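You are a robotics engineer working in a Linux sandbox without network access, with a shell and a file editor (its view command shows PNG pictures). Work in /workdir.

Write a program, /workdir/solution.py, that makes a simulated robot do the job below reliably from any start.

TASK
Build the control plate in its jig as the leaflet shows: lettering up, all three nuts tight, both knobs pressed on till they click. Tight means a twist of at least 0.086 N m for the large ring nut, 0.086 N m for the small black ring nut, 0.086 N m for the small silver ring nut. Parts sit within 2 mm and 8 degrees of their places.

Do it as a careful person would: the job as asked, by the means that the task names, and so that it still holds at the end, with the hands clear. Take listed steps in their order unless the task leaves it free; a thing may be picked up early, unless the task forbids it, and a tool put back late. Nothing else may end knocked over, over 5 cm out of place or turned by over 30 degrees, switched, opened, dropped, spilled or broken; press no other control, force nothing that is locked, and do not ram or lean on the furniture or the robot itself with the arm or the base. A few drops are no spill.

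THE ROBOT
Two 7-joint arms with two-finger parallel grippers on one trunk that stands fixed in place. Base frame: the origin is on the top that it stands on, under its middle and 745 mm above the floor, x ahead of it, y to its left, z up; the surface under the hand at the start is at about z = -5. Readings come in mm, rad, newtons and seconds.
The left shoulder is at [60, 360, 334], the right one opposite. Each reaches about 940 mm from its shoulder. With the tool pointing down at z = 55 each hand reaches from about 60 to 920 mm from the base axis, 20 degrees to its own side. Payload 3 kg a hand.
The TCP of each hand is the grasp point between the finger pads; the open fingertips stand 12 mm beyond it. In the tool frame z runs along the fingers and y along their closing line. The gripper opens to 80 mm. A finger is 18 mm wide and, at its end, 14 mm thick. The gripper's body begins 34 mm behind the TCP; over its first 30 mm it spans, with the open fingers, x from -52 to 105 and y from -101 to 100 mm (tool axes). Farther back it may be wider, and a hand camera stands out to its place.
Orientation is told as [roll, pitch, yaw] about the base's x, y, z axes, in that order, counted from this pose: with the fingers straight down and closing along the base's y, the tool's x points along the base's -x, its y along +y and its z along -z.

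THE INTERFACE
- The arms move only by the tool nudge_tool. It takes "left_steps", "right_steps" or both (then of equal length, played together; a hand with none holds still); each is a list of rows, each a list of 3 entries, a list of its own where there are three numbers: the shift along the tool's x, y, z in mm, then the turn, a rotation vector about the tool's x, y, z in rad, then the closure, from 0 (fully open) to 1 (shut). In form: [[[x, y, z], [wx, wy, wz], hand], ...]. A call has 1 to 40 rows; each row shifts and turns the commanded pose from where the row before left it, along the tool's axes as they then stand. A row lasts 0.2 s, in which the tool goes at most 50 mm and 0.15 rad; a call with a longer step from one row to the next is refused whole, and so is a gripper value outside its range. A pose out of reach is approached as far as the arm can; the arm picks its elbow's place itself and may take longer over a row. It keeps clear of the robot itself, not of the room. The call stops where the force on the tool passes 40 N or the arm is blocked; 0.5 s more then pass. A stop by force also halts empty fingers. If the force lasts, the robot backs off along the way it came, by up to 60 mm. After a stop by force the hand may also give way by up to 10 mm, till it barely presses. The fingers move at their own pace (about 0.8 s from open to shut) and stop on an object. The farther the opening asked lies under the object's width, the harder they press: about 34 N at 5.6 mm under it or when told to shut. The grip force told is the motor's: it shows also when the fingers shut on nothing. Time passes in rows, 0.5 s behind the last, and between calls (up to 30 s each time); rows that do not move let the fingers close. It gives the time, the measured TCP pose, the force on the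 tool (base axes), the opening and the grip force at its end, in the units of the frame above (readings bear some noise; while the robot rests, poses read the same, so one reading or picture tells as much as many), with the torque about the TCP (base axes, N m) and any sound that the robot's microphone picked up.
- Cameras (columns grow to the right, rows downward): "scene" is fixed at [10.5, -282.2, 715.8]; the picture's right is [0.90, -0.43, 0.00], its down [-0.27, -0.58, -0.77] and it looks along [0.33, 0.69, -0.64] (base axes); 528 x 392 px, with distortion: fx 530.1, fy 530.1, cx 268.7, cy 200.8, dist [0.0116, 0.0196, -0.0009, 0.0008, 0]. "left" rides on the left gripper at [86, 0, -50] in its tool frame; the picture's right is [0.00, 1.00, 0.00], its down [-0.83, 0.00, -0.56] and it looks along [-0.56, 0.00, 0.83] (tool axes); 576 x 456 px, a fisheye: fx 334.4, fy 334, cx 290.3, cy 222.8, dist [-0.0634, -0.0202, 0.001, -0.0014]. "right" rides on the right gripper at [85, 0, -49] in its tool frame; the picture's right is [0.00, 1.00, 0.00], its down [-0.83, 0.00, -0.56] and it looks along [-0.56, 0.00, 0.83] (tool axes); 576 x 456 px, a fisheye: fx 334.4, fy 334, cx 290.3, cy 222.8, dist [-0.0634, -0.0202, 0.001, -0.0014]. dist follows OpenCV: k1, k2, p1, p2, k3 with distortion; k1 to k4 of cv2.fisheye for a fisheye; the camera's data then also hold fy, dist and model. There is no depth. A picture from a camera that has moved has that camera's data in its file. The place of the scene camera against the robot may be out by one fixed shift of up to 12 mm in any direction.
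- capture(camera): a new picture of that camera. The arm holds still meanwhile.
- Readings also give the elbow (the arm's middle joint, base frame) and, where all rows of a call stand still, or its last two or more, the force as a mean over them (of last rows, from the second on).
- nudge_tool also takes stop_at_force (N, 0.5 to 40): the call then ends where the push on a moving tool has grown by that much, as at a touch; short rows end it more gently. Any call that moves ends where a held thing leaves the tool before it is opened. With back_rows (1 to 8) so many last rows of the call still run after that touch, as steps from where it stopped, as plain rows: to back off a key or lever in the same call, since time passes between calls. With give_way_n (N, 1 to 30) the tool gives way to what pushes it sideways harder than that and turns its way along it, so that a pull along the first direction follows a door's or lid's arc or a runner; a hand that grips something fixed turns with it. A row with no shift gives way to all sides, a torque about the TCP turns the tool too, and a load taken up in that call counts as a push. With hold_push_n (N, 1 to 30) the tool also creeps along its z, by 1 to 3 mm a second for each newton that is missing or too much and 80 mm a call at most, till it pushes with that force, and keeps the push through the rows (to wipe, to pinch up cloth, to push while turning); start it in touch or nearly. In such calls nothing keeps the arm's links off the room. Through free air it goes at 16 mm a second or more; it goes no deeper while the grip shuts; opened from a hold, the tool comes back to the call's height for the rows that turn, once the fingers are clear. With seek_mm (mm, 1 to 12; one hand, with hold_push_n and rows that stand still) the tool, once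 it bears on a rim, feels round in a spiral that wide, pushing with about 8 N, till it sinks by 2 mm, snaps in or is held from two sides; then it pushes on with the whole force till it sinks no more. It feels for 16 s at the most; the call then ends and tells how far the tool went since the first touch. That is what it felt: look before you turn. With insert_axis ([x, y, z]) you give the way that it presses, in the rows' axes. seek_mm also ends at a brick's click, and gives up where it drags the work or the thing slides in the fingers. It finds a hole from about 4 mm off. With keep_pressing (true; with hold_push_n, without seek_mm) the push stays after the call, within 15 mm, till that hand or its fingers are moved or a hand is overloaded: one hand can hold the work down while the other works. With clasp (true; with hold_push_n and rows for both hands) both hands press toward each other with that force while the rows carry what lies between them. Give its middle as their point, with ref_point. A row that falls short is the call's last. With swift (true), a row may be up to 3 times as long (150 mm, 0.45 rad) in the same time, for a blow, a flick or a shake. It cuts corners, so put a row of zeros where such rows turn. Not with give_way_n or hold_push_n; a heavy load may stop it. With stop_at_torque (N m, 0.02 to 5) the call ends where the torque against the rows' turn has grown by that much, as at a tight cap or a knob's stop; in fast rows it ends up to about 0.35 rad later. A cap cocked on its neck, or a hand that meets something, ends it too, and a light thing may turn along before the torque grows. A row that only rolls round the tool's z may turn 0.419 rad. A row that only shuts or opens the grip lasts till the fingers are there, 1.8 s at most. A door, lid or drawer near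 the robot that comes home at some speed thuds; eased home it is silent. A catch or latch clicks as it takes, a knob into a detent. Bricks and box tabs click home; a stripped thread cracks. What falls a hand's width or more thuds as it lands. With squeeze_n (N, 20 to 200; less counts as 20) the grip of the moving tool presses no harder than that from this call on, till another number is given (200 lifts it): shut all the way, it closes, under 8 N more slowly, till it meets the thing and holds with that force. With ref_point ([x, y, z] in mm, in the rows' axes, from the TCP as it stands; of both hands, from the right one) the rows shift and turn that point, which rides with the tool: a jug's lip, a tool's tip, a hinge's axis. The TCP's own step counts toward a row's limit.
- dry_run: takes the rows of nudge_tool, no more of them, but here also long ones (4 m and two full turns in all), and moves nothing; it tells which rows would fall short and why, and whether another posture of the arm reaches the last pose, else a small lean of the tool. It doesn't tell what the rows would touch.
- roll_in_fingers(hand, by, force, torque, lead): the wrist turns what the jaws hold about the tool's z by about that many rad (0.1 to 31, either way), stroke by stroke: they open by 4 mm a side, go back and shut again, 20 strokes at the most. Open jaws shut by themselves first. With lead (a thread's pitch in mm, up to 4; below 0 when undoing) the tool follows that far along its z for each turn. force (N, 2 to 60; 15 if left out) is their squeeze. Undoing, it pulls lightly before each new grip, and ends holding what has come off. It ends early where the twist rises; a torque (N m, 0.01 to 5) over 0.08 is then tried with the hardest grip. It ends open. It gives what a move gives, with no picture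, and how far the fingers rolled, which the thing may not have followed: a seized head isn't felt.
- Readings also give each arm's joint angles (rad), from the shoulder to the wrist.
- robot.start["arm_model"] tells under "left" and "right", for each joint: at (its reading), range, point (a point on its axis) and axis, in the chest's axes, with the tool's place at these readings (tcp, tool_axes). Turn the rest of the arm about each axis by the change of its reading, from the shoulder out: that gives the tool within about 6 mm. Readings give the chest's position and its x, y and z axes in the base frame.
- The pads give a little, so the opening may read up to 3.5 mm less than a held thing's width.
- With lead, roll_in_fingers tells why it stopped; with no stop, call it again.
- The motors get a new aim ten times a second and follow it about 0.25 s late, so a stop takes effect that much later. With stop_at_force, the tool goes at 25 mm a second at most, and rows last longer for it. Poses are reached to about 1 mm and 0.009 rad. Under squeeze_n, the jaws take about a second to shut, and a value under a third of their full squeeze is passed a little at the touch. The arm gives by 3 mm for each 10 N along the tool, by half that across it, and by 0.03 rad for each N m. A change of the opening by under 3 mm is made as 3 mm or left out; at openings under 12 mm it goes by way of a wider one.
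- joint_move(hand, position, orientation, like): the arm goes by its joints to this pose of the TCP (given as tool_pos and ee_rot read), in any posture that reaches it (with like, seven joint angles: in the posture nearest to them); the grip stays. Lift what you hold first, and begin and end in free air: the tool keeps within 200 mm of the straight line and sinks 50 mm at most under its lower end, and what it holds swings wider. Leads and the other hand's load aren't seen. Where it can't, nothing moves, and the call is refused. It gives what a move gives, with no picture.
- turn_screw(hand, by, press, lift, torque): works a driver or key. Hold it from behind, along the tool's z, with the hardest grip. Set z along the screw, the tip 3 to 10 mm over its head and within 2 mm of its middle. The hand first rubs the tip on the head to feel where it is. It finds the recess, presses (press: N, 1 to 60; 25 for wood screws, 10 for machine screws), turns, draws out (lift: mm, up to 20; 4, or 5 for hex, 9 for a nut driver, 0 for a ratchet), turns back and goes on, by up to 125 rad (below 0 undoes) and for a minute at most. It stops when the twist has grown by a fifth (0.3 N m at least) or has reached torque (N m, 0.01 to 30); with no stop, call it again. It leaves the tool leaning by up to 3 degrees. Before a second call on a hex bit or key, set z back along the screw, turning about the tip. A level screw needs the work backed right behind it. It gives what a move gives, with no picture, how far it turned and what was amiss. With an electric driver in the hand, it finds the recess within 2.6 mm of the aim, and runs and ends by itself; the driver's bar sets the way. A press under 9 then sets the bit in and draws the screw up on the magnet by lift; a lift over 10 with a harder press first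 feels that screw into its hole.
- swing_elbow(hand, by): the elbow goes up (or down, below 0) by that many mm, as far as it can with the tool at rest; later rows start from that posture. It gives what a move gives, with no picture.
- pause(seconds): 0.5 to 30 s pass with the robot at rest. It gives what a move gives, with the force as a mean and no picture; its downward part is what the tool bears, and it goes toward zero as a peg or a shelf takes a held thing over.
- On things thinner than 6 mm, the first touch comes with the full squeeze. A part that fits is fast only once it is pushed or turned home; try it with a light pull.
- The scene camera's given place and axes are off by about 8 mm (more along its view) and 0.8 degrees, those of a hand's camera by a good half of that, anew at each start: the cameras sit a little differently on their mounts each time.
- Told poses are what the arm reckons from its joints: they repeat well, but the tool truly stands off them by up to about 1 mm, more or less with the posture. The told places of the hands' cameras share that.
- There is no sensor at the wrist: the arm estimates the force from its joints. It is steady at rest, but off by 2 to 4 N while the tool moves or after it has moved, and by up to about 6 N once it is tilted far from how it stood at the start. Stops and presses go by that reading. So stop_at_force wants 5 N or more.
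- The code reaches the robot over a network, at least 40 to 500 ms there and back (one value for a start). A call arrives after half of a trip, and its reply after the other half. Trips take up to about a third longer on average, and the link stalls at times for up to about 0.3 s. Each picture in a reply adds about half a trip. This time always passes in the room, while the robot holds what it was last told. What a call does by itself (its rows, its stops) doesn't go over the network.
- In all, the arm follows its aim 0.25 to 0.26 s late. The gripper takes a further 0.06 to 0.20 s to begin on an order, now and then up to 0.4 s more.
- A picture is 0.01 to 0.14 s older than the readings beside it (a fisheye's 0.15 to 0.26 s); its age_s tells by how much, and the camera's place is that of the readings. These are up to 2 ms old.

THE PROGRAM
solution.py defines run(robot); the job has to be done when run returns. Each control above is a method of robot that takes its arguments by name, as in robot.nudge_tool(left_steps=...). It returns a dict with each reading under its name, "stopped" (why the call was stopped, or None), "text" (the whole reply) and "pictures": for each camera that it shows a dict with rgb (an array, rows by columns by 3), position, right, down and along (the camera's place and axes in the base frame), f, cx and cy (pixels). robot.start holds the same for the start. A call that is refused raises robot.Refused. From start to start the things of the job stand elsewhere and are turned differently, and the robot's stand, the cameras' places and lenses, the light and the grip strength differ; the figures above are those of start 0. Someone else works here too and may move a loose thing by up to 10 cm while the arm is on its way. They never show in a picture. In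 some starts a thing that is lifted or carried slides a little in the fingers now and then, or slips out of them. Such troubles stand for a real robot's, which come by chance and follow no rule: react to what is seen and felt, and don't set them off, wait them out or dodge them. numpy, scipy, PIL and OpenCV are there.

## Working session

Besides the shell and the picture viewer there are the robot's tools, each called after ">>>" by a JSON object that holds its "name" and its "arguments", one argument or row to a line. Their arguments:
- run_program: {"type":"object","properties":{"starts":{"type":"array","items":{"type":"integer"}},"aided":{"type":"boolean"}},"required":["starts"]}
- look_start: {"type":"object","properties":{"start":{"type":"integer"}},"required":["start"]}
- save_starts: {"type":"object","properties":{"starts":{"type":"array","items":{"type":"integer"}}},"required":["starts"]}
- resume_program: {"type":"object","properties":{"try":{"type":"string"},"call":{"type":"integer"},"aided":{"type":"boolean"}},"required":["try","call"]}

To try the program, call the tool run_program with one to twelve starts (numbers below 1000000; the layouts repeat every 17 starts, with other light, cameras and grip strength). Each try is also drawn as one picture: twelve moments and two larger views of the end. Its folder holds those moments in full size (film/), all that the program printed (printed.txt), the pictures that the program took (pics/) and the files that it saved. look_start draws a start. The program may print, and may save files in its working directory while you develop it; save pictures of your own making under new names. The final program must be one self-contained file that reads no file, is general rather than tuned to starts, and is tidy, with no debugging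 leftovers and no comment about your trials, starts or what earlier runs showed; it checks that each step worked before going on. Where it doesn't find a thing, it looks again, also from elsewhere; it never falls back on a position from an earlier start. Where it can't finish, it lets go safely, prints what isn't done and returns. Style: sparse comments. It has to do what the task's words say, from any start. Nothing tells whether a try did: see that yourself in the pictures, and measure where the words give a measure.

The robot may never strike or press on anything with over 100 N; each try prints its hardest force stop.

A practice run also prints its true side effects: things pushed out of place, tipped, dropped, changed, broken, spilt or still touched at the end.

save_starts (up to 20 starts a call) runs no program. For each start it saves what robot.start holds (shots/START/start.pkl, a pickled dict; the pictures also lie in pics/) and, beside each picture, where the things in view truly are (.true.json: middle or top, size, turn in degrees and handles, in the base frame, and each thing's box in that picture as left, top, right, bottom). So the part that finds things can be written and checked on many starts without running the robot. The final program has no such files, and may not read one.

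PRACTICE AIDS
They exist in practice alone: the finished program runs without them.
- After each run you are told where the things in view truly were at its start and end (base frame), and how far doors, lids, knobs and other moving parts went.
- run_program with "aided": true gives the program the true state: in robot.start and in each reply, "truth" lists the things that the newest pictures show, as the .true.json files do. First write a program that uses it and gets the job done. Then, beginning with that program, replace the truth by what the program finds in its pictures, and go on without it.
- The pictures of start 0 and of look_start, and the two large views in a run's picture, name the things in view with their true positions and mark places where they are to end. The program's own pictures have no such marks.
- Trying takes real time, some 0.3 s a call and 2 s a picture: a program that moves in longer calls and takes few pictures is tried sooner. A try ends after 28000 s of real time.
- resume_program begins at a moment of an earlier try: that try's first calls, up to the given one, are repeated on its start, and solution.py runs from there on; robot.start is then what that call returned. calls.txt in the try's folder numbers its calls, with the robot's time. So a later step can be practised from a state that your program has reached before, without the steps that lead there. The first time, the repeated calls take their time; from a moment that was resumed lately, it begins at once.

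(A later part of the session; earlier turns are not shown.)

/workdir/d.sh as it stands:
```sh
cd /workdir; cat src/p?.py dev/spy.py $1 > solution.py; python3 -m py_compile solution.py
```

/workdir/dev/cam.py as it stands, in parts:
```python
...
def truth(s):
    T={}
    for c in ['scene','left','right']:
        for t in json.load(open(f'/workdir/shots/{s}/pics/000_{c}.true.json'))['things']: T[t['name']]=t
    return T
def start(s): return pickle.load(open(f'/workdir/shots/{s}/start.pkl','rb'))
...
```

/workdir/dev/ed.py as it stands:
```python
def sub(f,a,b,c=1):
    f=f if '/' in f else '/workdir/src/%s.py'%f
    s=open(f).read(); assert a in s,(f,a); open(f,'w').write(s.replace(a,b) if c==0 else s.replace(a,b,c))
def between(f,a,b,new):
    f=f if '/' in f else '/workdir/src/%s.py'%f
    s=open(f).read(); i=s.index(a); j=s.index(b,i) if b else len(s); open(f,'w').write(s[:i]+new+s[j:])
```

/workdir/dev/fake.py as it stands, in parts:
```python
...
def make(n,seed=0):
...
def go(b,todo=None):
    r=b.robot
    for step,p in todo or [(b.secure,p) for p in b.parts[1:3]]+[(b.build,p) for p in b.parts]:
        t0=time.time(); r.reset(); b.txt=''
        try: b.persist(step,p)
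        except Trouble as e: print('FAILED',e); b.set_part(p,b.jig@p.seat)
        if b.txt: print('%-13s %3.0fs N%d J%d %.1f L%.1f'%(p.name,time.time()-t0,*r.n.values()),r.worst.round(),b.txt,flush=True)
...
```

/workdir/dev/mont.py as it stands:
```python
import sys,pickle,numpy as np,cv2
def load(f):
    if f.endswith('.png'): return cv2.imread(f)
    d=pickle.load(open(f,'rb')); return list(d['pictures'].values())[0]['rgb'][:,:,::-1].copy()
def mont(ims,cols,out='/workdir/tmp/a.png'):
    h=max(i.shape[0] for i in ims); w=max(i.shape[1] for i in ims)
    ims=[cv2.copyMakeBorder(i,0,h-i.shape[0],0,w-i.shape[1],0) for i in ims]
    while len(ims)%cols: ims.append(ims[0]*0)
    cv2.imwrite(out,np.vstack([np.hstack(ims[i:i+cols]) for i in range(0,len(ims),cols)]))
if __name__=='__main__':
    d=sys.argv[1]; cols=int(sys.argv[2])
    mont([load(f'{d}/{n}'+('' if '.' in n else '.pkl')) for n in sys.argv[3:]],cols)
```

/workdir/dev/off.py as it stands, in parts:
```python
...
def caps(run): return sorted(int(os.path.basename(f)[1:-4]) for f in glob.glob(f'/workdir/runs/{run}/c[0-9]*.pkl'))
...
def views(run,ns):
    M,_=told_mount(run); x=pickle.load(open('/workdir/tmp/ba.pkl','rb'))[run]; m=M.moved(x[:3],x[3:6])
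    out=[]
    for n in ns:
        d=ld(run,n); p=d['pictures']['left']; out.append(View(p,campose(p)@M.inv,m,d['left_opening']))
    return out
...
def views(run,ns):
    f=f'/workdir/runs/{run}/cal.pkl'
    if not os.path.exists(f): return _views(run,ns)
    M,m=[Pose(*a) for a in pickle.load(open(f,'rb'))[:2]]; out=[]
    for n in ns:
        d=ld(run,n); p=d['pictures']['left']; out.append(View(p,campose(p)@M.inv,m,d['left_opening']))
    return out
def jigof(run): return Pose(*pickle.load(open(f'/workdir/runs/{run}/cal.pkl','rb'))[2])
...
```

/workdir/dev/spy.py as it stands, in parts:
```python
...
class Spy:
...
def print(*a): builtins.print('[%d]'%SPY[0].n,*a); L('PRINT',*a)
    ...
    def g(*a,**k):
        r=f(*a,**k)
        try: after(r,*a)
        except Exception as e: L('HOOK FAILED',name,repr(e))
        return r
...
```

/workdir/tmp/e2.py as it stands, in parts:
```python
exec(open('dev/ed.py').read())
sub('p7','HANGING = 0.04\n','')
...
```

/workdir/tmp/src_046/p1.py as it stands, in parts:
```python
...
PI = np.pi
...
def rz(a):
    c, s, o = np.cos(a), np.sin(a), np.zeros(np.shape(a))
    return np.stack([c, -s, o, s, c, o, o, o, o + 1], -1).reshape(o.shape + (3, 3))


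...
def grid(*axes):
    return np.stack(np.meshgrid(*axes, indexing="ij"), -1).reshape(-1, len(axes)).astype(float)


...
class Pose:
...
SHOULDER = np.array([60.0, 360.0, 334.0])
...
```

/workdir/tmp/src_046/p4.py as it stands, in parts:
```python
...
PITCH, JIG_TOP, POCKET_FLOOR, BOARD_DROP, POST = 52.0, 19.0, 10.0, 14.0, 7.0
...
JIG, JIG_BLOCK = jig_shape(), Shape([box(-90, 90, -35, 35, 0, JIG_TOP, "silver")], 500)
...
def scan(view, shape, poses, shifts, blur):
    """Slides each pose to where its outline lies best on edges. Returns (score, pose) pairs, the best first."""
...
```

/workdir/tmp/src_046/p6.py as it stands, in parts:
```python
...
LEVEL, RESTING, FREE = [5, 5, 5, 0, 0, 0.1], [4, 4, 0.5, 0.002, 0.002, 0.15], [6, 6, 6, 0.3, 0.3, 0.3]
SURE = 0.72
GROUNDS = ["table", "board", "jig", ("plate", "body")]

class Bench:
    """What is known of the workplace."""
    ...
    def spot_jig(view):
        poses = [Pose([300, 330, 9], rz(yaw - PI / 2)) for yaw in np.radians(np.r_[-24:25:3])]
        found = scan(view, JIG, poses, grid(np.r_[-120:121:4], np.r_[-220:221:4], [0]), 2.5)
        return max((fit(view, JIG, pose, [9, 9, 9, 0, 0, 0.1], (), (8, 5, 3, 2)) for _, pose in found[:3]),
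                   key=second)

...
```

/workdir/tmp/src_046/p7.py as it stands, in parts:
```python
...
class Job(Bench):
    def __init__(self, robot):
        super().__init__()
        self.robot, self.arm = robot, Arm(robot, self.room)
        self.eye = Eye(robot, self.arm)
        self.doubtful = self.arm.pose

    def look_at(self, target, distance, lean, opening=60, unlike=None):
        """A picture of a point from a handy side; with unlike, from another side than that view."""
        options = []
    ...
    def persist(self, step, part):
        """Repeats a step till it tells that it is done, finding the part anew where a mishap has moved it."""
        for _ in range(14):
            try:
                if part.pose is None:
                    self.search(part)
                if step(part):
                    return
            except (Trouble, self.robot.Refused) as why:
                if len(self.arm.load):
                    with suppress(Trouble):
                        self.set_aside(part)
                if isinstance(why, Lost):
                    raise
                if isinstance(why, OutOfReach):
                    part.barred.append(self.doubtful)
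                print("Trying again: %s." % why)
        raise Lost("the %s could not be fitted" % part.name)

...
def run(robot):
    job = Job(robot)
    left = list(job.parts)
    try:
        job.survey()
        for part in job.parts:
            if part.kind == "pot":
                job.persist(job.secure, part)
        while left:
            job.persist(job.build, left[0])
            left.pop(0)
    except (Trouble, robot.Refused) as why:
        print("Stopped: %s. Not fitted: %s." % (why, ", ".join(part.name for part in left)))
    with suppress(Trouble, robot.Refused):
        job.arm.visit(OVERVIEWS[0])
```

```bash
cd /workdir && cat > tmp/l2.py <<'E'
import sys,os; sys.path.insert(0,'dev')
from cam import *
for s in sorted([s for s in map(int,os.listdir('shots')) if s>1000],key=lambda s:(s%17,s)):
    T=truth(s); g=lambda n:([int(x) for x in T[n]['centre']],int(T[n]['yaw']),T[n]['tilt']) if n in T else None
    st=start(s); print(s%17,s,*[g(n) for n in('alloy jig','brass control plate')],np.round(st['left_tool_pos']).astype(int),np.round(st['right_tool_pos']).astype(int))
E
python3 tmp/l2.py
```

```text
0 5100 ([308, 375, 16], -94, 0) ([372, 570, 15], -94, 0) [325 492 290] [637  44 292]
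0 5117 ([308, 375, 17], -94, 0) ([372, 570, 16], -94, 0) [428 500 357] [550 103 300]
0 900014 ([308, 375, 14], -94, 0) ([372, 570, 12], -94, 0) [416 524 253] [485  14 325]
1 900015 ([270, 341, 21], -87, 0) ([309, 542, 20], -87, 0) [378 555 261] [484  13 258]
2 5102 ([296, 408, 14], -91, 0) ([348, 606, 13], -91, 0) [437 492 301] [607  90 260]
2 5119 ([296, 408, 23], -91, 0) ([348, 606, 22], -91, 0) [441 500 363] [554  78 346]
2 900016 ([245, 358, 19], -91, 0) ([297, 557, 18], -91, 0) [364 541 291] [533  59 282]
3 5103 ([297, 281, 22], -93, 0) ([357, 477, 21], -93, 0) [328 454 292] [629  14 323]
3 5120 ([297, 281, 20], -93, 0) ([357, 477, 18], -93, 0) [396 463 353] [644  60 265]
3 900000 ([297, 281, 20], -93, 0) ([357, 477, 18], -93, 0) [338 446 345] [650  10 326]
3 900017 ([297, 281, 21], -93, 0) ([357, 477, 20], -93, 0) [352 436 318] [578  34 329]
4 5104 ([296, 434, 22], -91, 0) ([350, 632, 20], -91, 0) [407 462 288] [484  24 274]
4 5121 ([297, 434, 19], -91, 0) ([351, 632, 18], -91, 0) [380 444 286] [549 110 318]
4 900001 ([296, 434, 20], -91, 0) ([350, 632, 19], -91, 0) [156 652 324] [519  40 322]
4 900018 ([296, 434, 19], -91, 0) ([350, 632, 18], -91, 0) [157 652 292] [555  72 325]
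5 900002 ([242, 381, 16], -83, 0) ([268, 585, 15], -83, 0) [371 479 283] [605  19 334]
6 5106 ([302, 449, 14], -88, 0) ([344, 650, 13], -88, 0) [349 512 291] [557  57 352]
6 5123 None ([344, 650, 18], -88, 0) [461 485 349] [484  34 262]
6 900003 ([302, 449, 16], -88, 0) ([344, 650, 15], -88, 0) [430 444 356] [583  15 344]
6 900020 ([302, 449, 21], -88, 0) ([344, 650, 20], -88, 0) [478 500 330] [640  28 326]
7 900004 ([254, 386, 20], -87, 0) ([295, 587, 19], -87, 0) [354 539 250] [520 103 281]
8 900005 ([273, 365, 18], -87, 0) ([312, 567, 17], -87, 0) [370 556 251] [568 100 347]
9 5109 ([290, 265, 21], -91, 0) ([344, 462, 19], -91, 0) [359 386 290] [484  34 320]
9 5126 ([290, 265, 18], -91, 0) ([344, 462, 16], -91, 0) [452 472 357] [552  87 344]
9 900006 ([290, 265, 18], -91, 0) ([344, 462, 17], -91, 0) [376 414 273] [485  20 264]
10 5110 ([308, 232, 17], -90, 0) ([359, 430, 16], -90, 0) [364 392 308] [483  45 257]
10 900007 ([309, 432, 18], -90, 0) ([360, 630, 17], -90, 0) [400 499 280] [582  73 258]
11 5111 ([296, 216, 23], -91, 0) ([348, 415, 22], -91, 0) [312 431 294] [523  32 325]
11 900008 ([296, 216, 19], -91, 0) ([348, 415, 17], -91, 0) [273 401 358] [521  34 256]
12 5112 ([299, 408, 23], -91, 0) ([352, 606, 22], -91, 0) [461 488 301] [612  41 314]
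12 900009 ([299, 408, 15], -91, 0) ([352, 606, 13], -91, 0) [317 443 332] [555  72 321]
13 5113 ([304, 260, 14], -87, 0) ([345, 461, 12], -87, 0) [317 461 332] [580  95 284]
13 5130 ([304, 260, 22], -87, 0) ([345, 461, 21], -87, 0) [350 431 289] [559  41 347]
13 900010 ([304, 260, 23], -87, 0) ([345, 461, 22], -87, 0) [334 477 363] [619  13 280]
14 5114 ([271, 308, 18], -90, 0) ([322, 507, 17], -90, 0) [311 465 329] [600  26 286]
14 5131 ([271, 308, 19], -90, 0) ([323, 507, 18], -90, 0) [359 482 305] [504  97 274]
14 900011 ([271, 308, 15], -90, 0) ([323, 507, 14], -90, 0) [425 522 355] [557  52 292]
15 900012 ([316, 421, 19], -90, 0) ([367, 620, 17], -90, 0) [328 485 336] [509  84 250]
16 5116 ([336, 207, 14], -96, 0) ([408, 400, 12], -96, 0) [357 369 300] [535 108 322]
16 900013 ([336, 207, 23], -96, 0) ([408, 399, 21], -96, 0) [300 381 315] [585  68 275]
```

```bash
cd /workdir && cat > tmp/e1.py <<'E'
exec(open('dev/ed.py').read())
sub('p6','''        poses = [Pose([300, 330, 9], rz(yaw - PI / 2)) for yaw in np.radians(np.r_[-24:25:3])]
        found = scan(view, JIG, poses, grid(np.r_[-120:121:4], np.r_[-220:221:4], [0]), 2.5)
''','''        poses = [Pose(AHEAD, rz(yaw - PI / 2)) for yaw in np.radians(np.r_[-24:25:3])]
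        found = scan(view, JIG, poses, grid(np.r_[-140:161:4], np.r_[-260:281:4], [0]), 2.5)
''')
sub('p6','SURE = 0.72\n','SURE, AHEAD = 0.72, [300, SHOULDER[1], BOARD_DROP - 5]\n')
sub('p7','''        self.doubtful = self.arm.pose
''','''        self.doubtful = self.arm.pose
        # A picture with nothing in it to fit ends in one of the last two.
        self.mishaps = (Trouble, robot.Refused, ValueError, cv2.error)
''')
sub('p7','except (Trouble, self.robot.Refused) as why:','except self.mishaps as why:')
sub('p7','''                    with suppress(Trouble):
                        self.set_aside''','''                    with suppress(*self.mishaps):
                        self.set_aside''')
sub('p7','except (Trouble, robot.Refused) as why:','except job.mishaps as why:')
sub('p7','with suppress(Trouble, robot.Refused):','with suppress(*job.mishaps):')
E
python3 tmp/e1.py; sh d.sh; cat > tmp/k5.py <<'E'
exec(open('/workdir/dev/mc2.py').read().split("if __name__=='__main__':\n  for seed")[0])
go(make(900016))
E
cat > tmp/k6.py <<'E'
exec(open('/workdir/dev/off.py').read())
for run in sorted(os.path.basename(r) for r in glob.glob('runs/045_*')+glob.glob('runs/046_*')):
    v=views(run,[caps(run)[1]])[0]; v.mount=Pose(*pickle.load(open(f'/workdir/runs/{run}/cal.pkl','rb'))[0]); t=time.time(); j,s=Bench.spot_jig(v); print(run,round(s,2),(j.p-jigof(run).p).round(),round(time.time()-t,1))
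E
(OMP_NUM_THREADS=1 python3 tmp/k6.py > tmp/o1.txt 2>&1 &); timeout 560 python3 tmp/k5.py | cut -c1-250; cat tmp/o1.txt
```

```text
toggle switch  13s N27 J17 6.2 L2.1 [-3.  5.  6.]  | c1/1/1 w13 (199 603 38 y89 l-10)>(260 597 38 y119 l-10) STAGE | c10/1/6 w11 (259 598 49 y89 l-0)>(246 410 59 y59 l0)
blue pot       13s N18 J11 6.0 L0.1 [-4.  1. 54.]  | c4/2/1 w18 (319 397 38 y-179 l-10)>(246 358 48 y179 l-10)
green pot       8s N18 J2 0.8 L0.0 [15. 25. 37.]  | c6/1/4 w8 (366 460 34 y-147 l0)>(244 306 58 y-166 l0)Traceback (most recent call last):
  File "/workdir/tmp/k5.py", line 2, in <module>
    go(make(900016))
    ~~^^^^^^^^^^^^^^
  File "<string>", line 68, in go
  File "/workdir/src/p7.py", line 434, in persist
    if step(part):
       ~~~~^^^^^^
  File "/workdir/src/p7.py", line 425, in build
    finish(part)
    ~~~~~~^^^^^^
  File "/workdir/src/p7.py", line 415, in check_lettering
    if not any(shows_lettering(view, self.over_seat(view, plate)[0]) for view in views):
           ~~~^^^^^^^^^^^^^^^^^^^^^^^^^^^^^^^^^^^^^^^^^^^^^^^^^^^^^^^^^^^^^^^^^^^^^^^^^
  File "/workdir/src/p7.py", line 415, in <genexpr>
    if not any(shows_lettering(view, self.over_seat(view, plate)[0]) for view in views):
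               ~~~~~~~~~~~~~~~^^^^^^^^^^^^^^^^^^^^^^^^^^^^^^^^^^^^^^
  File "/workdir/src/p4.py", line 203, in shows_lettering
    uv = view.project(plate(grid([-PITCH, 0, PITCH], [-14, -9.5], [2])[:, None] + patch))
         ^^^^^^^^^^^^
AttributeError: 'E_' object has no attribute 'project'
```

```bash
cd /workdir && sed -i 's/^FJ.sight_jig=.*/&\nFJ.check_lettering=lambda s,p: 0/' dev/mc2.py; timeout 560 python3 tmp/k5.py | cut -c1-250; cat tmp/o1.txt
```

```text
toggle switch  13s N27 J17 6.2 L2.1 [-3.  5.  6.]  | c1/1/1 w13 (199 603 38 y89 l-10)>(260 597 38 y119 l-10) STAGE | c10/1/6 w11 (259 598 49 y89 l-0)>(246 410 59 y59 l0)
blue pot       13s N18 J11 6.0 L0.1 [-4.  1. 54.]  | c4/2/1 w18 (319 397 38 y-179 l-10)>(246 358 48 y179 l-10)
green pot       8s N18 J2 0.8 L0.0 [15. 25. 37.]  | c6/1/4 w8 (366 460 34 y-147 l0)>(244 306 58 y-166 l0)
plate          11s N23 J10 5.5 L0.2 [-1. -4. 44.]  | c15/1/8 w36 (298 496 25 y89 l-20)>(244 298 53 y89 l-20)
large nut      19s N89 J13 2.9 L0.3 [-3.  0. 52.]  | c13/2/4 w18 (200 218 30 y164 l0)>(248 412 60 y-136 l0)3333333333333333333333333333333
black nut      18s N79 J17 7.6 L2.9 [-3.  3. 54.]  | c15/1/5 w14 (197 169 30 y-91 l0)>(247 359 60 y-151 l0)3333333333333333333333333333333
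silver nut     18s N80 J10 2.6 L0.3 [-1.  8. 54.]  | c12/1/4 w14 (196 115 30 y-166 l0)>(244 306 60 y-166 l0)3333333333333333333333333333333
black knob     23s N25 J9 6.5 L0.0 [15. 20. 27.]  | c4/1/2 w20 (283 188 32 y-166 l-10)>(246 358 69 y-166 l-10)
cream knob     18s N26 J6 2.1 L0.3 [19. 15. 31.]  | c3/1/1 w20 (282 132 32 y-166 l-10)>(245 306 69 y-166 l-10)
045_start204 0.96 [-3.  1. -5.] 8.2
045_start206 0.97 [-2. -3. -4.] 7.9
045_start209 0.97 [ 1. -0.  6.] 8.2
045_start212 0.97 [3. 3. 8.] 7.9
045_start214 0.93 [-0.  0.  1.] 7.6
045_start215 0.98 [ 4. -0. -6.] 8.3
045_start216 0.96 [ 5. -6.  4.] 8.1
045_start219 0.93 [-8. -1.  1.] 7.9
045_start220 0.96 [-5. -6. -3.] 8.4
045_start226 0.97 [ 1. -4. -7.] 8.5
045_start228 0.96 [10. -2.  3.] 8.2
045_start245 0.97 [ -4. -11.  -2.] 7.8
046_start251 0.96 [-5. -3.  9.] 8.0
046_start252 0.98 [2. 2. 1.] 7.5
046_start253 0.97 [-3.  1.  5.] 7.6
046_start256 0.97 [ 1. -1. -4.] 7.7
046_start258 0.96 [-4. -1.  4.] 7.9
046_start259 0.96 [-1. -7. -3.] 7.8
046_start260 0.97 [-3. -5.  2.] 8.0
046_start261 0.91 [-6.  1. -3.] 7.8
046_start262 0.93 [ 2.  0. 11.] 8.0
046_start263 0.96 [-1.  0.  7.] 7.7
046_start264 0.97 [-3. -1. 11.] 7.9
046_start270 0.9 [-5. -4.  2.] 7.9
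```

>>> {"name": "run_program", "arguments": {
  "starts": [900016,49,100,66,900001,5110,5111,900013,900002,900004,900015,900011]
}}

```text
start 900016: the program ran to its end; ended at 2574 s after 1218 calls; force stops 0; side effects: none; picture: runs/049_start900016/film.png
truly, at the start (base frame, mm): toggle switch middle [198.0, 604.0, 36.0], turned -91.0 degrees; blue volume pot middle [315.0, 397.0, 32.0], turned -89.0 degrees; green tone pot middle [363.0, 459.0, 18.0], turned -72.0 degrees; brass control plate middle [297.0, 557.0, 18.0], turned -91.0 degrees; large ring nut middle [199.0, 219.0, 20.0], turned -91.0 degrees; small black ring nut middle [199.0, 167.0, 20.0], turned -91.0 degrees; black dome knob middle [284.0, 188.0, 26.0], turned -91.0 degrees; small silver ring nut middle [198.0, 115.0, 20.0], turned -91.0 degrees; cream dome knob middle [283.0, 132.0, 26.0], turned -91.0 degrees; control plate leaflet middle [518.0, 379.0, 128.0], turned -94.0 degrees; alloy jig middle [245.0, 358.0, 19.0], turned -91.0 degrees; control plate work board middle [245.0, 358.0, 10.0], turned -91.0 degrees; double-coil pickup leaflet middle [493.0, -234.0, 128.0], turned -91.0 degrees; black bobbin middle [277.0, -2.0, 15.0], turned -91.0 degrees; bar magnet middle [293.0, -102.0, 18.0], turned -91.0 degrees; cream bobbin middle [207.0, -1.0, 15.0], turned -91.0 degrees
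truly, at the end (base frame, mm): toggle switch middle [246.0, 409.0, 46.0], turned -93.0 degrees; green tone pot middle [242.0, 306.0, 42.0], turned -93.0 degrees; brass control plate middle [246.0, 358.0, 46.0], turned -91.0 degrees; large ring nut middle [246.0, 409.0, 50.0], turned -40.0 degrees; black dome knob middle [246.0, 358.0, 63.0], turned -93.0 degrees; cream dome knob middle [245.0, 306.0, 63.0], turned -90.0 degrees; control plate leaflet middle [518.0, 379.0, 128.0], turned -94.0 degrees; alloy jig middle [246.0, 358.0, 19.0], turned -91.0 degrees; control plate work board middle [246.0, 358.0, 10.0], turned -91.0 degrees; double-coil pickup leaflet middle [493.0, -234.0, 128.0], turned -91.0 degrees
[45] Trying again: a straight move is out of reach.
[1216] real 3330 s

start 49: the program ran to its end; ended at 2353 s after 1226 calls; force stops 0; side effects: none; picture: runs/049_start49/film.png
truly, at the start (base frame, mm): toggle switch middle [217.0, 617.0, 38.0], turned -90.0 degrees; blue volume pot middle [195.0, 415.0, 34.0], turned 52.0 degrees; green tone pot middle [398.0, 427.0, 20.0], turned 10.0 degrees; brass control plate middle [317.0, 570.0, 20.0], turned -90.0 degrees; large ring nut middle [219.0, 232.0, 21.0], turned -90.0 degrees; small black ring nut middle [219.0, 180.0, 21.0], turned -90.0 degrees; black dome knob middle [304.0, 201.0, 27.0], turned -90.0 degrees; small silver ring nut middle [219.0, 128.0, 21.0], turned -90.0 degrees; cream dome knob middle [304.0, 145.0, 27.0], turned -90.0 degrees; alloy jig middle [265.0, 371.0, 21.0], turned -90.0 degrees; control plate leaflet middle [539.0, 426.0, 130.0], turned -91.0 degrees; control plate work board middle [265.0, 371.0, 11.0], turned -90.0 degrees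; double-coil pickup leaflet middle [515.0, -220.0, 130.0], turned -90.0 degrees; black bobbin middle [298.0, 11.0, 17.0], turned -90.0 degrees; bar magnet middle [314.0, -89.0, 20.0], turned -90.0 degrees
truly, at the end (base frame, mm): toggle switch middle [266.0, 422.0, 48.0], turned -93.0 degrees; green tone pot middle [262.0, 319.0, 44.0], turned -93.0 degrees; brass control plate middle [266.0, 370.0, 47.0], turned -90.0 degrees; large ring nut middle [266.0, 422.0, 52.0], turned -35.0 degrees; black dome knob middle [266.0, 371.0, 65.0], turned -90.0 degrees; cream dome knob middle [265.0, 319.0, 65.0], turned -91.0 degrees; control plate leaflet middle [539.0, 426.0, 130.0], turned -91.0 degrees; alloy jig middle [266.0, 371.0, 21.0], turned -90.0 degrees; control plate work board middle [265.0, 371.0, 11.0], turned -90.0 degrees; double-coil pickup leaflet middle [515.0, -220.0, 130.0], turned -90.0 degrees
[159] Trying again: a part slipped in the fingers.
[233] Trying again: a straight move is out of reach.
[1225] real 3057 s

start 100: the program ran to its end; ended at 2071 s after 1128 calls; force stops 0; side effects: none; picture: runs/049_start100/film.png
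truly, at the start (base frame, mm): toggle switch middle [217.0, 617.0, 39.0], turned -90.0 degrees; blue volume pot middle [195.0, 415.0, 35.0], turned 52.0 degrees; green tone pot middle [398.0, 427.0, 21.0], turned 10.0 degrees; brass control plate middle [317.0, 570.0, 21.0], turned -90.0 degrees; large ring nut middle [219.0, 232.0, 23.0], turned -90.0 degrees; small black ring nut middle [219.0, 180.0, 23.0], turned -90.0 degrees; black dome knob middle [304.0, 201.0, 29.0], turned -90.0 degrees; small silver ring nut middle [219.0, 128.0, 23.0], turned -90.0 degrees; cream dome knob middle [304.0, 145.0, 29.0], turned -90.0 degrees; control plate leaflet middle [539.0, 426.0, 132.0], turned -91.0 degrees; alloy jig middle [265.0, 371.0, 23.0], turned -90.0 degrees; control plate work board middle [265.0, 371.0, 13.0], turned -90.0 degrees; double-coil pickup leaflet middle [515.0, -220.0, 132.0], turned -90.0 degrees; black bobbin middle [298.0, 11.0, 19.0], turned -90.0 degrees; bar magnet middle [314.0, -89.0, 22.0], turned -90.0 degrees; cream bobbin middle [228.0, 11.0, 19.0], turned -90.0 degrees
truly, at the end (base frame, mm): toggle switch middle [266.0, 422.0, 49.0], turned -93.0 degrees; brass control plate middle [265.0, 370.0, 49.0], turned -90.0 degrees; large ring nut middle [266.0, 422.0, 53.0], turned -38.0 degrees; black dome knob middle [266.0, 370.0, 66.0], turned -91.0 degrees; cream dome knob middle [265.0, 318.0, 66.0], turned -91.0 degrees; control plate leaflet middle [539.0, 426.0, 132.0], turned -91.0 degrees; alloy jig middle [265.0, 370.0, 23.0], turned -90.0 degrees; control plate work board middle [265.0, 371.0, 13.0], turned -90.0 degrees; double-coil pickup leaflet middle [515.0, -220.0, 132.0], turned -90.0 degrees
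[841] Trying again: a straight move fell short.
[1128] real 2764 s

start 66: the program ran to its end; ended at 1855 s after 1210 calls; force stops 0; side effects: none; picture: runs/049_start66/film.png
truly, at the start (base frame, mm): toggle switch middle [266.0, 566.0, 31.0], turned -90.0 degrees; blue volume pot middle [245.0, 364.0, 27.0], turned 52.0 degrees; green tone pot middle [448.0, 377.0, 13.0], turned 10.0 degrees; brass control plate middle [366.0, 520.0, 13.0], turned -90.0 degrees; large ring nut middle [269.0, 181.0, 14.0], turned -90.0 degrees; small black ring nut middle [269.0, 129.0, 14.0], turned -90.0 degrees; black dome knob middle [354.0, 151.0, 20.0], turned -90.0 degrees; small silver ring nut middle [268.0, 77.0, 14.0], turned -90.0 degrees; cream dome knob middle [353.0, 95.0, 20.0], turned -90.0 degrees; alloy jig middle [315.0, 321.0, 14.0], turned -90.0 degrees; control plate leaflet middle [589.0, 376.0, 123.0], turned -91.0 degrees; control plate work board middle [315.0, 321.0, 4.0], turned -90.0 degrees; black bobbin middle [347.0, -39.0, 10.0], turned -90.0 degrees; bar magnet middle [364.0, -139.0, 13.0], turned -90.0 degrees; cream bobbin middle [277.0, -39.0, 10.0], turned -90.0 degrees; steel keeper bar middle [307.0, -139.0, 13.0], turned -90.0 degrees
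truly, at the end (base frame, mm): toggle switch middle [315.0, 373.0, 41.0], turned -93.0 degrees; green tone pot middle [311.0, 269.0, 37.0], turned -93.0 degrees; brass control plate middle [315.0, 321.0, 40.0], turned -90.0 degrees; large ring nut middle [315.0, 373.0, 45.0], turned -105.0 degrees; black dome knob middle [314.0, 321.0, 58.0], turned -90.0 degrees; small silver ring nut middle [314.0, 269.0, 45.0], turned -102.0 degrees; cream dome knob middle [314.0, 269.0, 58.0], turned -94.0 degrees; control plate leaflet middle [589.0, 376.0, 123.0], turned -91.0 degrees; alloy jig middle [314.0, 321.0, 14.0], turned -91.0 degrees; control plate work board middle [315.0, 321.0, 4.0], turned -90.0 degrees; double-coil pickup leaflet middle [565.0, -271.0, 123.0], turned -90.0 degrees; pickup base plate middle [311.0, -269.0, 29.0], turned -90.0 degrees
[1210] real 2584 s

start 900001: the program ran to its end; ended at 1820 s after 1009 calls; force stops 0; side effects: none; picture: runs/049_start900001/film.png
truly, at the start (base frame, mm): toggle switch middle [251.0, 680.0, 37.0], turned -91.0 degrees; blue volume pot middle [169.0, 679.0, 19.0], turned 94.0 degrees; green tone pot middle [151.0, 629.0, 19.0], turned -76.0 degrees; brass control plate middle [350.0, 632.0, 19.0], turned -91.0 degrees; large ring nut middle [249.0, 295.0, 21.0], turned -91.0 degrees; small black ring nut middle [248.0, 243.0, 21.0], turned -91.0 degrees; black dome knob middle [333.0, 263.0, 27.0], turned -91.0 degrees; small silver ring nut middle [247.0, 191.0, 21.0], turned -91.0 degrees; cream dome knob middle [332.0, 207.0, 27.0], turned -91.0 degrees; double-coil pickup leaflet middle [539.0, -161.0, 129.0], turned -91.0 degrees; bar magnet middle [339.0, -27.0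, 19.0], turned -91.0 degrees; black bobbin middle [324.0, 73.0, 16.0], turned -91.0 degrees; steel keeper bar middle [282.0, -26.0, 19.0], turned -91.0 degrees; alloy jig middle [296.0, 434.0, 20.0], turned -91.0 degrees; cream bobbin middle [254.0, 75.0, 16.0], turned -91.0 degrees; control plate work board middle [296.0, 434.0, 11.0], turned -91.0 degrees
truly, at the end (base frame, mm): toggle switch middle [298.0, 486.0, 47.0], turned -94.0 degrees; brass control plate middle [297.0, 433.0, 47.0], turned -91.0 degrees; large ring nut middle [298.0, 486.0, 51.0], turned -113.0 degrees; black dome knob middle [297.0, 434.0, 64.0], turned -92.0 degrees; cream dome knob middle [296.0, 381.0, 64.0], turned -90.0 degrees; control plate leaflet middle [523.0, 388.0, 129.0], turned -94.0 degrees; alloy jig middle [297.0, 434.0, 20.0], turned -91.0 degrees; control plate work board middle [297.0, 434.0, 11.0], turned -91.0 degrees; double-coil pickup leaflet middle [539.0, -161.0, 129.0], turned -91.0 degrees; black bobbin middle [324.0, 73.0, 16.0], turned -91.0 degrees; cream bobbin middle [254.0, 75.0, 16.0], turned -91.0 degrees
[1007] real 2665 s

start 5110: the program ran to its end; ended at 1853 s after 1000 calls; force stops 2, the hardest at 52 N; side effects: none; picture: runs/049_start5110/film.png
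truly, at the start (base frame, mm): toggle switch middle [259.0, 477.0, 34.0], turned -90.0 degrees; blue volume pot middle [210.0, 232.0, 30.0], turned -56.0 degrees; green tone pot middle [304.0, 397.0, 30.0], turned -153.0 degrees; brass control plate middle [359.0, 430.0, 16.0], turned -90.0 degrees; large ring nut middle [262.0, 92.0, 18.0], turned -90.0 degrees; small black ring nut middle [262.0, 40.0, 18.0], turned -90.0 degrees; black dome knob middle [347.0, 61.0, 24.0], turned -90.0 degrees; small silver ring nut middle [262.0, -12.0, 18.0], turned -90.0 degrees; cream dome knob middle [347.0, 5.0, 24.0], turned -90.0 degrees; control plate leaflet middle [549.0, 234.0, 126.0], turned -95.0 degrees; black bobbin middle [341.0, -129.0, 13.0], turned -90.0 degrees; alloy jig middle [308.0, 232.0, 17.0], turned -90.0 degrees; control plate work board middle [308.0, 232.0, 8.0], turned -90.0 degrees; cream bobbin middle [271.0, -128.0, 13.0], turned -90.0 degrees; bar magnet middle [357.0, -229.0, 16.0], turned -90.0 degrees; steel keeper bar middle [300.0, -228.0, 16.0], turned -90.0 degrees
truly, at the end (base frame, mm): toggle switch middle [308.0, 283.0, 44.0], turned -94.0 degrees; green tone pot middle [304.0, 179.0, 40.0], turned -93.0 degrees; brass control plate middle [308.0, 231.0, 44.0], turned -90.0 degrees; large ring nut middle [308.0, 283.0, 48.0], turned -101.0 degrees; small black ring nut middle [307.0, 231.0, 48.0], turned -100.0 degrees; black dome knob middle [307.0, 231.0, 61.0], turned -87.0 degrees; small silver ring nut middle [307.0, 179.0, 48.0], turned -107.0 degrees; cream dome knob middle [307.0, 179.0, 61.0], turned -90.0 degrees; control plate leaflet middle [549.0, 234.0, 126.0], turned -95.0 degrees; alloy jig middle [307.0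, 231.0, 17.0], turned -90.0 degrees; double-coil pickup leaflet middle [558.0, -360.0, 126.0], turned -90.0 degrees; control plate work board middle [308.0, 231.0, 8.0], turned -90.0 degrees; pickup base plate middle [305.0, -358.0, 32.0], turned -90.0 degrees; bar magnet middle [357.0, -229.0, 16.0], turned -90.0 degrees
[999] real 2727 s

start 5111: the program ran to its end; ended at 2122 s after 1065 calls; force stops 1, the hardest at 43 N; side effects: none; picture: runs/049_start5111/film.png
truly, at the start (base frame, mm): toggle switch middle [249.0, 462.0, 40.0], turned -91.0 degrees; blue volume pot middle [393.0, 278.0, 36.0], turned -58.0 degrees; green tone pot middle [416.0, 411.0, 22.0], turned 119.0 degrees; brass control plate middle [348.0, 415.0, 22.0], turned -91.0 degrees; large ring nut middle [249.0, 77.0, 23.0], turned -91.0 degrees; small black ring nut middle [248.0, 25.0, 23.0], turned -91.0 degrees; black dome knob middle [333.0, 46.0, 29.0], turned -91.0 degrees; small silver ring nut middle [248.0, -27.0, 23.0], turned -91.0 degrees; cream dome knob middle [333.0, -10.0, 29.0], turned -91.0 degrees; control plate leaflet middle [571.0, 151.0, 132.0], turned -83.0 degrees; alloy jig middle [296.0, 216.0, 23.0], turned -91.0 degrees; control plate work board middle [296.0, 216.0, 13.0], turned -91.0 degrees; black bobbin middle [326.0, -144.0, 19.0], turned -91.0 degrees; cream bobbin middle [256.0, -143.0, 19.0], turned -91.0 degrees; bar magnet middle [342.0, -244.0, 22.0], turned -91.0 degrees
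truly, at the end (base frame, mm): toggle switch middle [297.0, 267.0, 50.0], turned -93.0 degrees; green tone pot middle [292.0, 164.0, 46.0], turned -93.0 degrees; brass control plate middle [296.0, 216.0, 49.0], turned -91.0 degrees; large ring nut middle [297.0, 267.0, 54.0], turned -124.0 degrees; small black ring nut middle [296.0, 216.0, 54.0], turned -109.0 degrees; black dome knob middle [296.0, 216.0, 67.0], turned -90.0 degrees; small silver ring nut middle [296.0, 164.0, 54.0], turned -99.0 degrees; cream dome knob middle [296.0, 164.0, 67.0], turned -91.0 degrees; double-coil pickup leaflet middle [542.0, -377.0, 132.0], turned -91.0 degrees; alloy jig middle [296.0, 216.0, 23.0], turned -91.0 degrees; control plate leaflet middle [571.0, 151.0, 132.0], turned -83.0 degrees; control plate work board middle [296.0, 216.0, 13.0], turned -91.0 degrees; pickup base plate middle [288.0, -374.0, 38.0], turned -91.0 degrees; bar magnet middle [342.0, -244.0, 22.0], turned -91.0 degrees
[579] Trying again: the fingers met something beside the black nut.
[1064] real 2857 s

start 900013: the program ran to its end; ended at 1975 s after 1048 calls; force stops 0; side effects: none; picture: runs/049_start900013/film.png
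truly, at the start (base frame, mm): toggle switch middle [314.0, 456.0, 39.0], turned -96.0 degrees; blue volume pot middle [275.0, 339.0, 35.0], turned -167.0 degrees; green tone pot middle [197.0, 288.0, 21.0], turned -63.0 degrees; brass control plate middle [408.0, 399.0, 21.0], turned -96.0 degrees; large ring nut middle [276.0, 73.0, 23.0], turned -96.0 degrees; small black ring nut middle [271.0, 21.0, 23.0], turned -96.0 degrees; black dome knob middle [358.0, 34.0, 29.0], turned -96.0 degrees; small silver ring nut middle [265.0, -30.0, 23.0], turned -96.0 degrees; cream dome knob middle [351.0, -22.0, 29.0], turned -96.0 degrees; control plate leaflet middle [596.0, 247.0, 132.0], turned -99.0 degrees; alloy jig middle [336.0, 207.0, 23.0], turned -96.0 degrees; control plate work board middle [336.0, 207.0, 13.0], turned -96.0 degrees; black bobbin middle [332.0, -155.0, 19.0], turned -96.0 degrees
truly, at the end (base frame, mm): toggle switch middle [343.0, 258.0, 49.0], turned -100.0 degrees; brass control plate middle [337.0, 206.0, 49.0], turned -96.0 degrees; large ring nut middle [343.0, 258.0, 53.0], turned -115.0 degrees; small black ring nut middle [337.0, 207.0, 53.0], turned -105.0 degrees; black dome knob middle [337.0, 207.0, 66.0], turned -96.0 degrees; small silver ring nut middle [331.0, 155.0, 53.0], turned -114.0 degrees; cream dome knob middle [331.0, 155.0, 66.0], turned -97.0 degrees; control plate leaflet middle [596.0, 247.0, 132.0], turned -99.0 degrees; double-coil pickup leaflet middle [524.0, -407.0, 132.0], turned -96.0 degrees; alloy jig middle [337.0, 207.0, 23.0], turned -96.0 degrees; control plate work board middle [336.0, 207.0, 13.0], turned -96.0 degrees; bar magnet middle [338.0, -256.0, 22.0], turned -96.0 degrees; pickup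 base plate middle [272.0, -379.0, 38.0], turned -96.0 degrees
[1045] real 2742 s

start 900002: the program ran to its end; ended at 2833 s after 1429 calls; force stops 0; side effects: none; picture: runs/049_start900002/film.png
truly, at the start (base frame, mm): toggle switch middle [163.0, 619.0, 33.0], turned -83.0 degrees; blue volume pot middle [324.0, 271.0, 29.0], turned 63.0 degrees; green tone pot middle [364.0, 561.0, 2.0], turned 166.0 degrees; brass control plate middle [268.0, 585.0, 15.0], turned -83.0 degrees; large ring nut middle [214.0, 237.0, 17.0], turned -83.0 degrees; small black ring nut middle [220.0, 185.0, 17.0], turned -83.0 degrees; black dome knob middle [302.0, 217.0, 23.0], turned -83.0 degrees; small silver ring nut middle [226.0, 134.0, 17.0], turned -83.0 degrees; cream dome knob middle [309.0, 162.0, 23.0], turned -83.0 degrees; control plate leaflet middle [515.0, 411.0, 126.0], turned -89.0 degrees; alloy jig middle [242.0, 381.0, 16.0], turned -83.0 degrees; control plate work board middle [242.0, 381.0, 7.0], turned -83.0 degrees; double-coil pickup leaflet middle [564.0, -174.0, 126.0], turned -83.0 degrees; bar magnet middle [348.0, -69.0, 16.0], turned -83.0 degrees; black bobbin middle [320.0, 28.0, 13.0], turned -83.0 degrees
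truly, at the end (base frame, mm): toggle switch middle [235.0, 433.0, 43.0], turned -86.0 degrees; brass control plate middle [242.0, 382.0, 43.0], turned -83.0 degrees; large ring nut middle [235.0, 433.0, 47.0], turned -42.0 degrees; black dome knob middle [242.0, 382.0, 60.0], turned -84.0 degrees; cream dome knob middle [247.0, 330.0, 60.0], turned -83.0 degrees; control plate leaflet middle [515.0, 411.0, 126.0], turned -89.0 degrees; alloy jig middle [241.0, 382.0, 16.0], turned -83.0 degrees; control plate work board middle [242.0, 381.0, 7.0], turned -83.0 degrees; double-coil pickup leaflet middle [564.0, -174.0, 126.0], turned -83.0 degrees; mounting ring middle [287.0, -351.0, 16.0], turned -83.0 degrees
[456] Trying again: a straight move is out of reach.
[1427] real 3565 s

start 900004: the program ran to its end; ended at 2455 s after 1288 calls; force stops 0; side effects: none; picture: runs/049_start900004/film.png
truly, at the start (base frame, mm): toggle switch middle [194.0, 629.0, 37.0], turned -87.0 degrees; blue volume pot middle [125.0, 508.0, 19.0], turned 76.0 degrees; green tone pot middle [143.0, 238.0, 19.0], turned 73.0 degrees; brass control plate middle [295.0, 587.0, 19.0], turned -87.0 degrees; large ring nut middle [216.0, 245.0, 20.0], turned -87.0 degrees; small black ring nut middle [218.0, 193.0, 20.0], turned -87.0 degrees; black dome knob middle [302.0, 218.0, 26.0], turned -87.0 degrees; small silver ring nut middle [220.0, 141.0, 20.0], turned -87.0 degrees; cream dome knob middle [304.0, 162.0, 26.0], turned -87.0 degrees; alloy jig middle [254.0, 386.0, 20.0], turned -87.0 degrees; control plate leaflet middle [498.0, 322.0, 129.0], turned -80.0 degrees; control plate work board middle [254.0, 386.0, 10.0], turned -87.0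 degrees; black bobbin middle [305.0, 28.0, 16.0], turned -87.0 degrees; double-coil pickup leaflet middle [534.0, -192.0, 129.0], turned -87.0 degrees; bar magnet middle [327.0, -71.0, 19.0], turned -87.0 degrees; cream bobbin middle [235.0, 25.0, 16.0], turned -87.0 degrees
truly, at the end (base frame, mm): toggle switch middle [252.0, 439.0, 47.0], turned -91.0 degrees; brass control plate middle [254.0, 387.0, 46.0], turned -87.0 degrees; large ring nut middle [252.0, 439.0, 51.0], turned -25.0 degrees; black dome knob middle [253.0, 388.0, 64.0], turned -89.0 degrees; cream dome knob middle [256.0, 335.0, 64.0], turned -87.0 degrees; control plate leaflet middle [498.0, 322.0, 129.0], turned -80.0 degrees; alloy jig middle [254.0, 387.0, 20.0], turned -87.0 degrees; control plate work board middle [254.0, 387.0, 10.0], turned -87.0 degrees; double-coil pickup leaflet middle [534.0, -192.0, 129.0], turned -87.0 degrees
[172] Trying again: a straight move is out of reach.
[400] Trying again: a part slipped in the fingers.
[1283] real 3185 s

start 900015: the program ran to its end; ended at 1958 s after 1180 calls; force stops 0; side effects: none; picture: runs/049_start900015/film.png
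truly, at the start (base frame, mm): toggle switch middle [207.0, 582.0, 38.0], turned -87.0 degrees; blue volume pot middle [136.0, 514.0, 20.0], turned -28.0 degrees; green tone pot middle [352.0, 293.0, 34.0], turned 13.0 degrees; brass control plate middle [309.0, 542.0, 20.0], turned -87.0 degrees; large ring nut middle [233.0, 198.0, 22.0], turned -87.0 degrees; small black ring nut middle [236.0, 146.0, 22.0], turned -87.0 degrees; black dome knob middle [320.0, 173.0, 28.0], turned -87.0 degrees; small silver ring nut middle [239.0, 95.0, 22.0], turned -87.0 degrees; cream dome knob middle [323.0, 117.0, 28.0], turned -87.0 degrees; black bobbin middle [325.0, -17.0, 17.0], turned -87.0 degrees; bar magnet middle [348.0, -116.0, 20.0], turned -87.0 degrees; double-coil pickup leaflet middle [556.0, -234.0, 130.0], turned -87.0 degrees; control plate leaflet middle [558.0, 340.0, 130.0], turned -85.0 degrees; steel keeper bar middle [291.0, -119.0, 20.0], turned -87.0 degrees; cream bobbin middle [255.0, -21.0, 17.0], turned -87.0 degrees; alloy jig middle [270.0, 341.0, 21.0], turned -87.0 degrees
truly, at the end (base frame, mm): toggle switch middle [267.0, 392.0, 48.0], turned -89.0 degrees; brass control plate middle [270.0, 340.0, 48.0], turned -87.0 degrees; large ring nut middle [267.0, 392.0, 52.0], turned -68.0 degrees; black dome knob middle [270.0, 340.0, 65.0], turned -86.0 degrees; cream dome knob middle [273.0, 288.0, 65.0], turned 99.0 degrees; control plate leaflet middle [558.0, 340.0, 130.0], turned -85.0 degrees; alloy jig middle [270.0, 340.0, 21.0], turned -87.0 degrees; control plate work board middle [270.0, 341.0, 12.0], turned -87.0 degrees; double-coil pickup leaflet middle [556.0, -234.0, 130.0], turned -87.0 degrees; pickup base plate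 middle [303.0, -248.0, 36.0], turned -87.0 degrees
[1050] Trying again: a part slipped in the fingers.
[1180] real 2620 s

start 900011: the program ran to its end; ended at 2010 s after 1242 calls; force stops 0; side effects: none; picture: runs/049_start900011/film.png
truly, at the start (base frame, mm): toggle switch middle [223.0, 553.0, 32.0], turned -90.0 degrees; blue volume pot middle [402.0, 499.0, 14.0], turned 123.0 degrees; green tone pot middle [364.0, 145.0, 28.0], turned 97.0 degrees; brass control plate middle [323.0, 507.0, 14.0], turned -90.0 degrees; large ring nut middle [225.0, 168.0, 16.0], turned -90.0 degrees; small black ring nut middle [225.0, 116.0, 16.0], turned -90.0 degrees; black dome knob middle [310.0, 138.0, 22.0], turned -90.0 degrees; small silver ring nut middle [225.0, 64.0, 16.0], turned -90.0 degrees; cream dome knob middle [310.0, 82.0, 22.0], turned -90.0 degrees; control plate leaflet middle [570.0, 294.0, 124.0], turned -94.0 degrees; black bobbin middle [304.0, -52.0, 12.0], turned -90.0 degrees; double-coil pickup leaflet middle [521.0, -284.0, 124.0], turned -90.0 degrees; bar magnet middle [320.0, -152.0, 14.0], turned -90.0 degrees; alloy jig middle [271.0, 308.0, 15.0], turned -90.0 degrees; cream bobbin middle [234.0, -52.0, 12.0], turned -90.0 degrees; control plate work board middle [271.0, 308.0, 6.0], turned -90.0 degrees
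truly, at the end (base frame, mm): toggle switch middle [272.0, 359.0, 42.0], turned -94.0 degrees; green tone pot middle [267.0, 256.0, 38.0], turned -93.0 degrees; brass control plate middle [271.0, 307.0, 42.0], turned -91.0 degrees; large ring nut middle [272.0, 359.0, 46.0], turned -94.0 degrees; black dome knob middle [271.0, 307.0, 59.0], turned -91.0 degrees; small silver ring nut middle [271.0, 255.0, 46.0], turned -98.0 degrees; cream dome knob middle [271.0, 255.0, 59.0], turned 165.0 degrees; control plate leaflet middle [570.0, 294.0, 124.0], turned -94.0 degrees; alloy jig middle [271.0, 307.0, 15.0], turned -91.0 degrees; double-coil pickup leaflet middle [521.0, -284.0, 124.0], turned -90.0 degrees; control plate work board middle [271.0, 308.0, 6.0], turned -90.0 degrees
[1051] Trying again: a part slipped in the fingers.
[1130] Trying again: the cream knob is not where it was.
[1171] Trying again: a part slipped in the fingers.
[1242] real 2784 s
```

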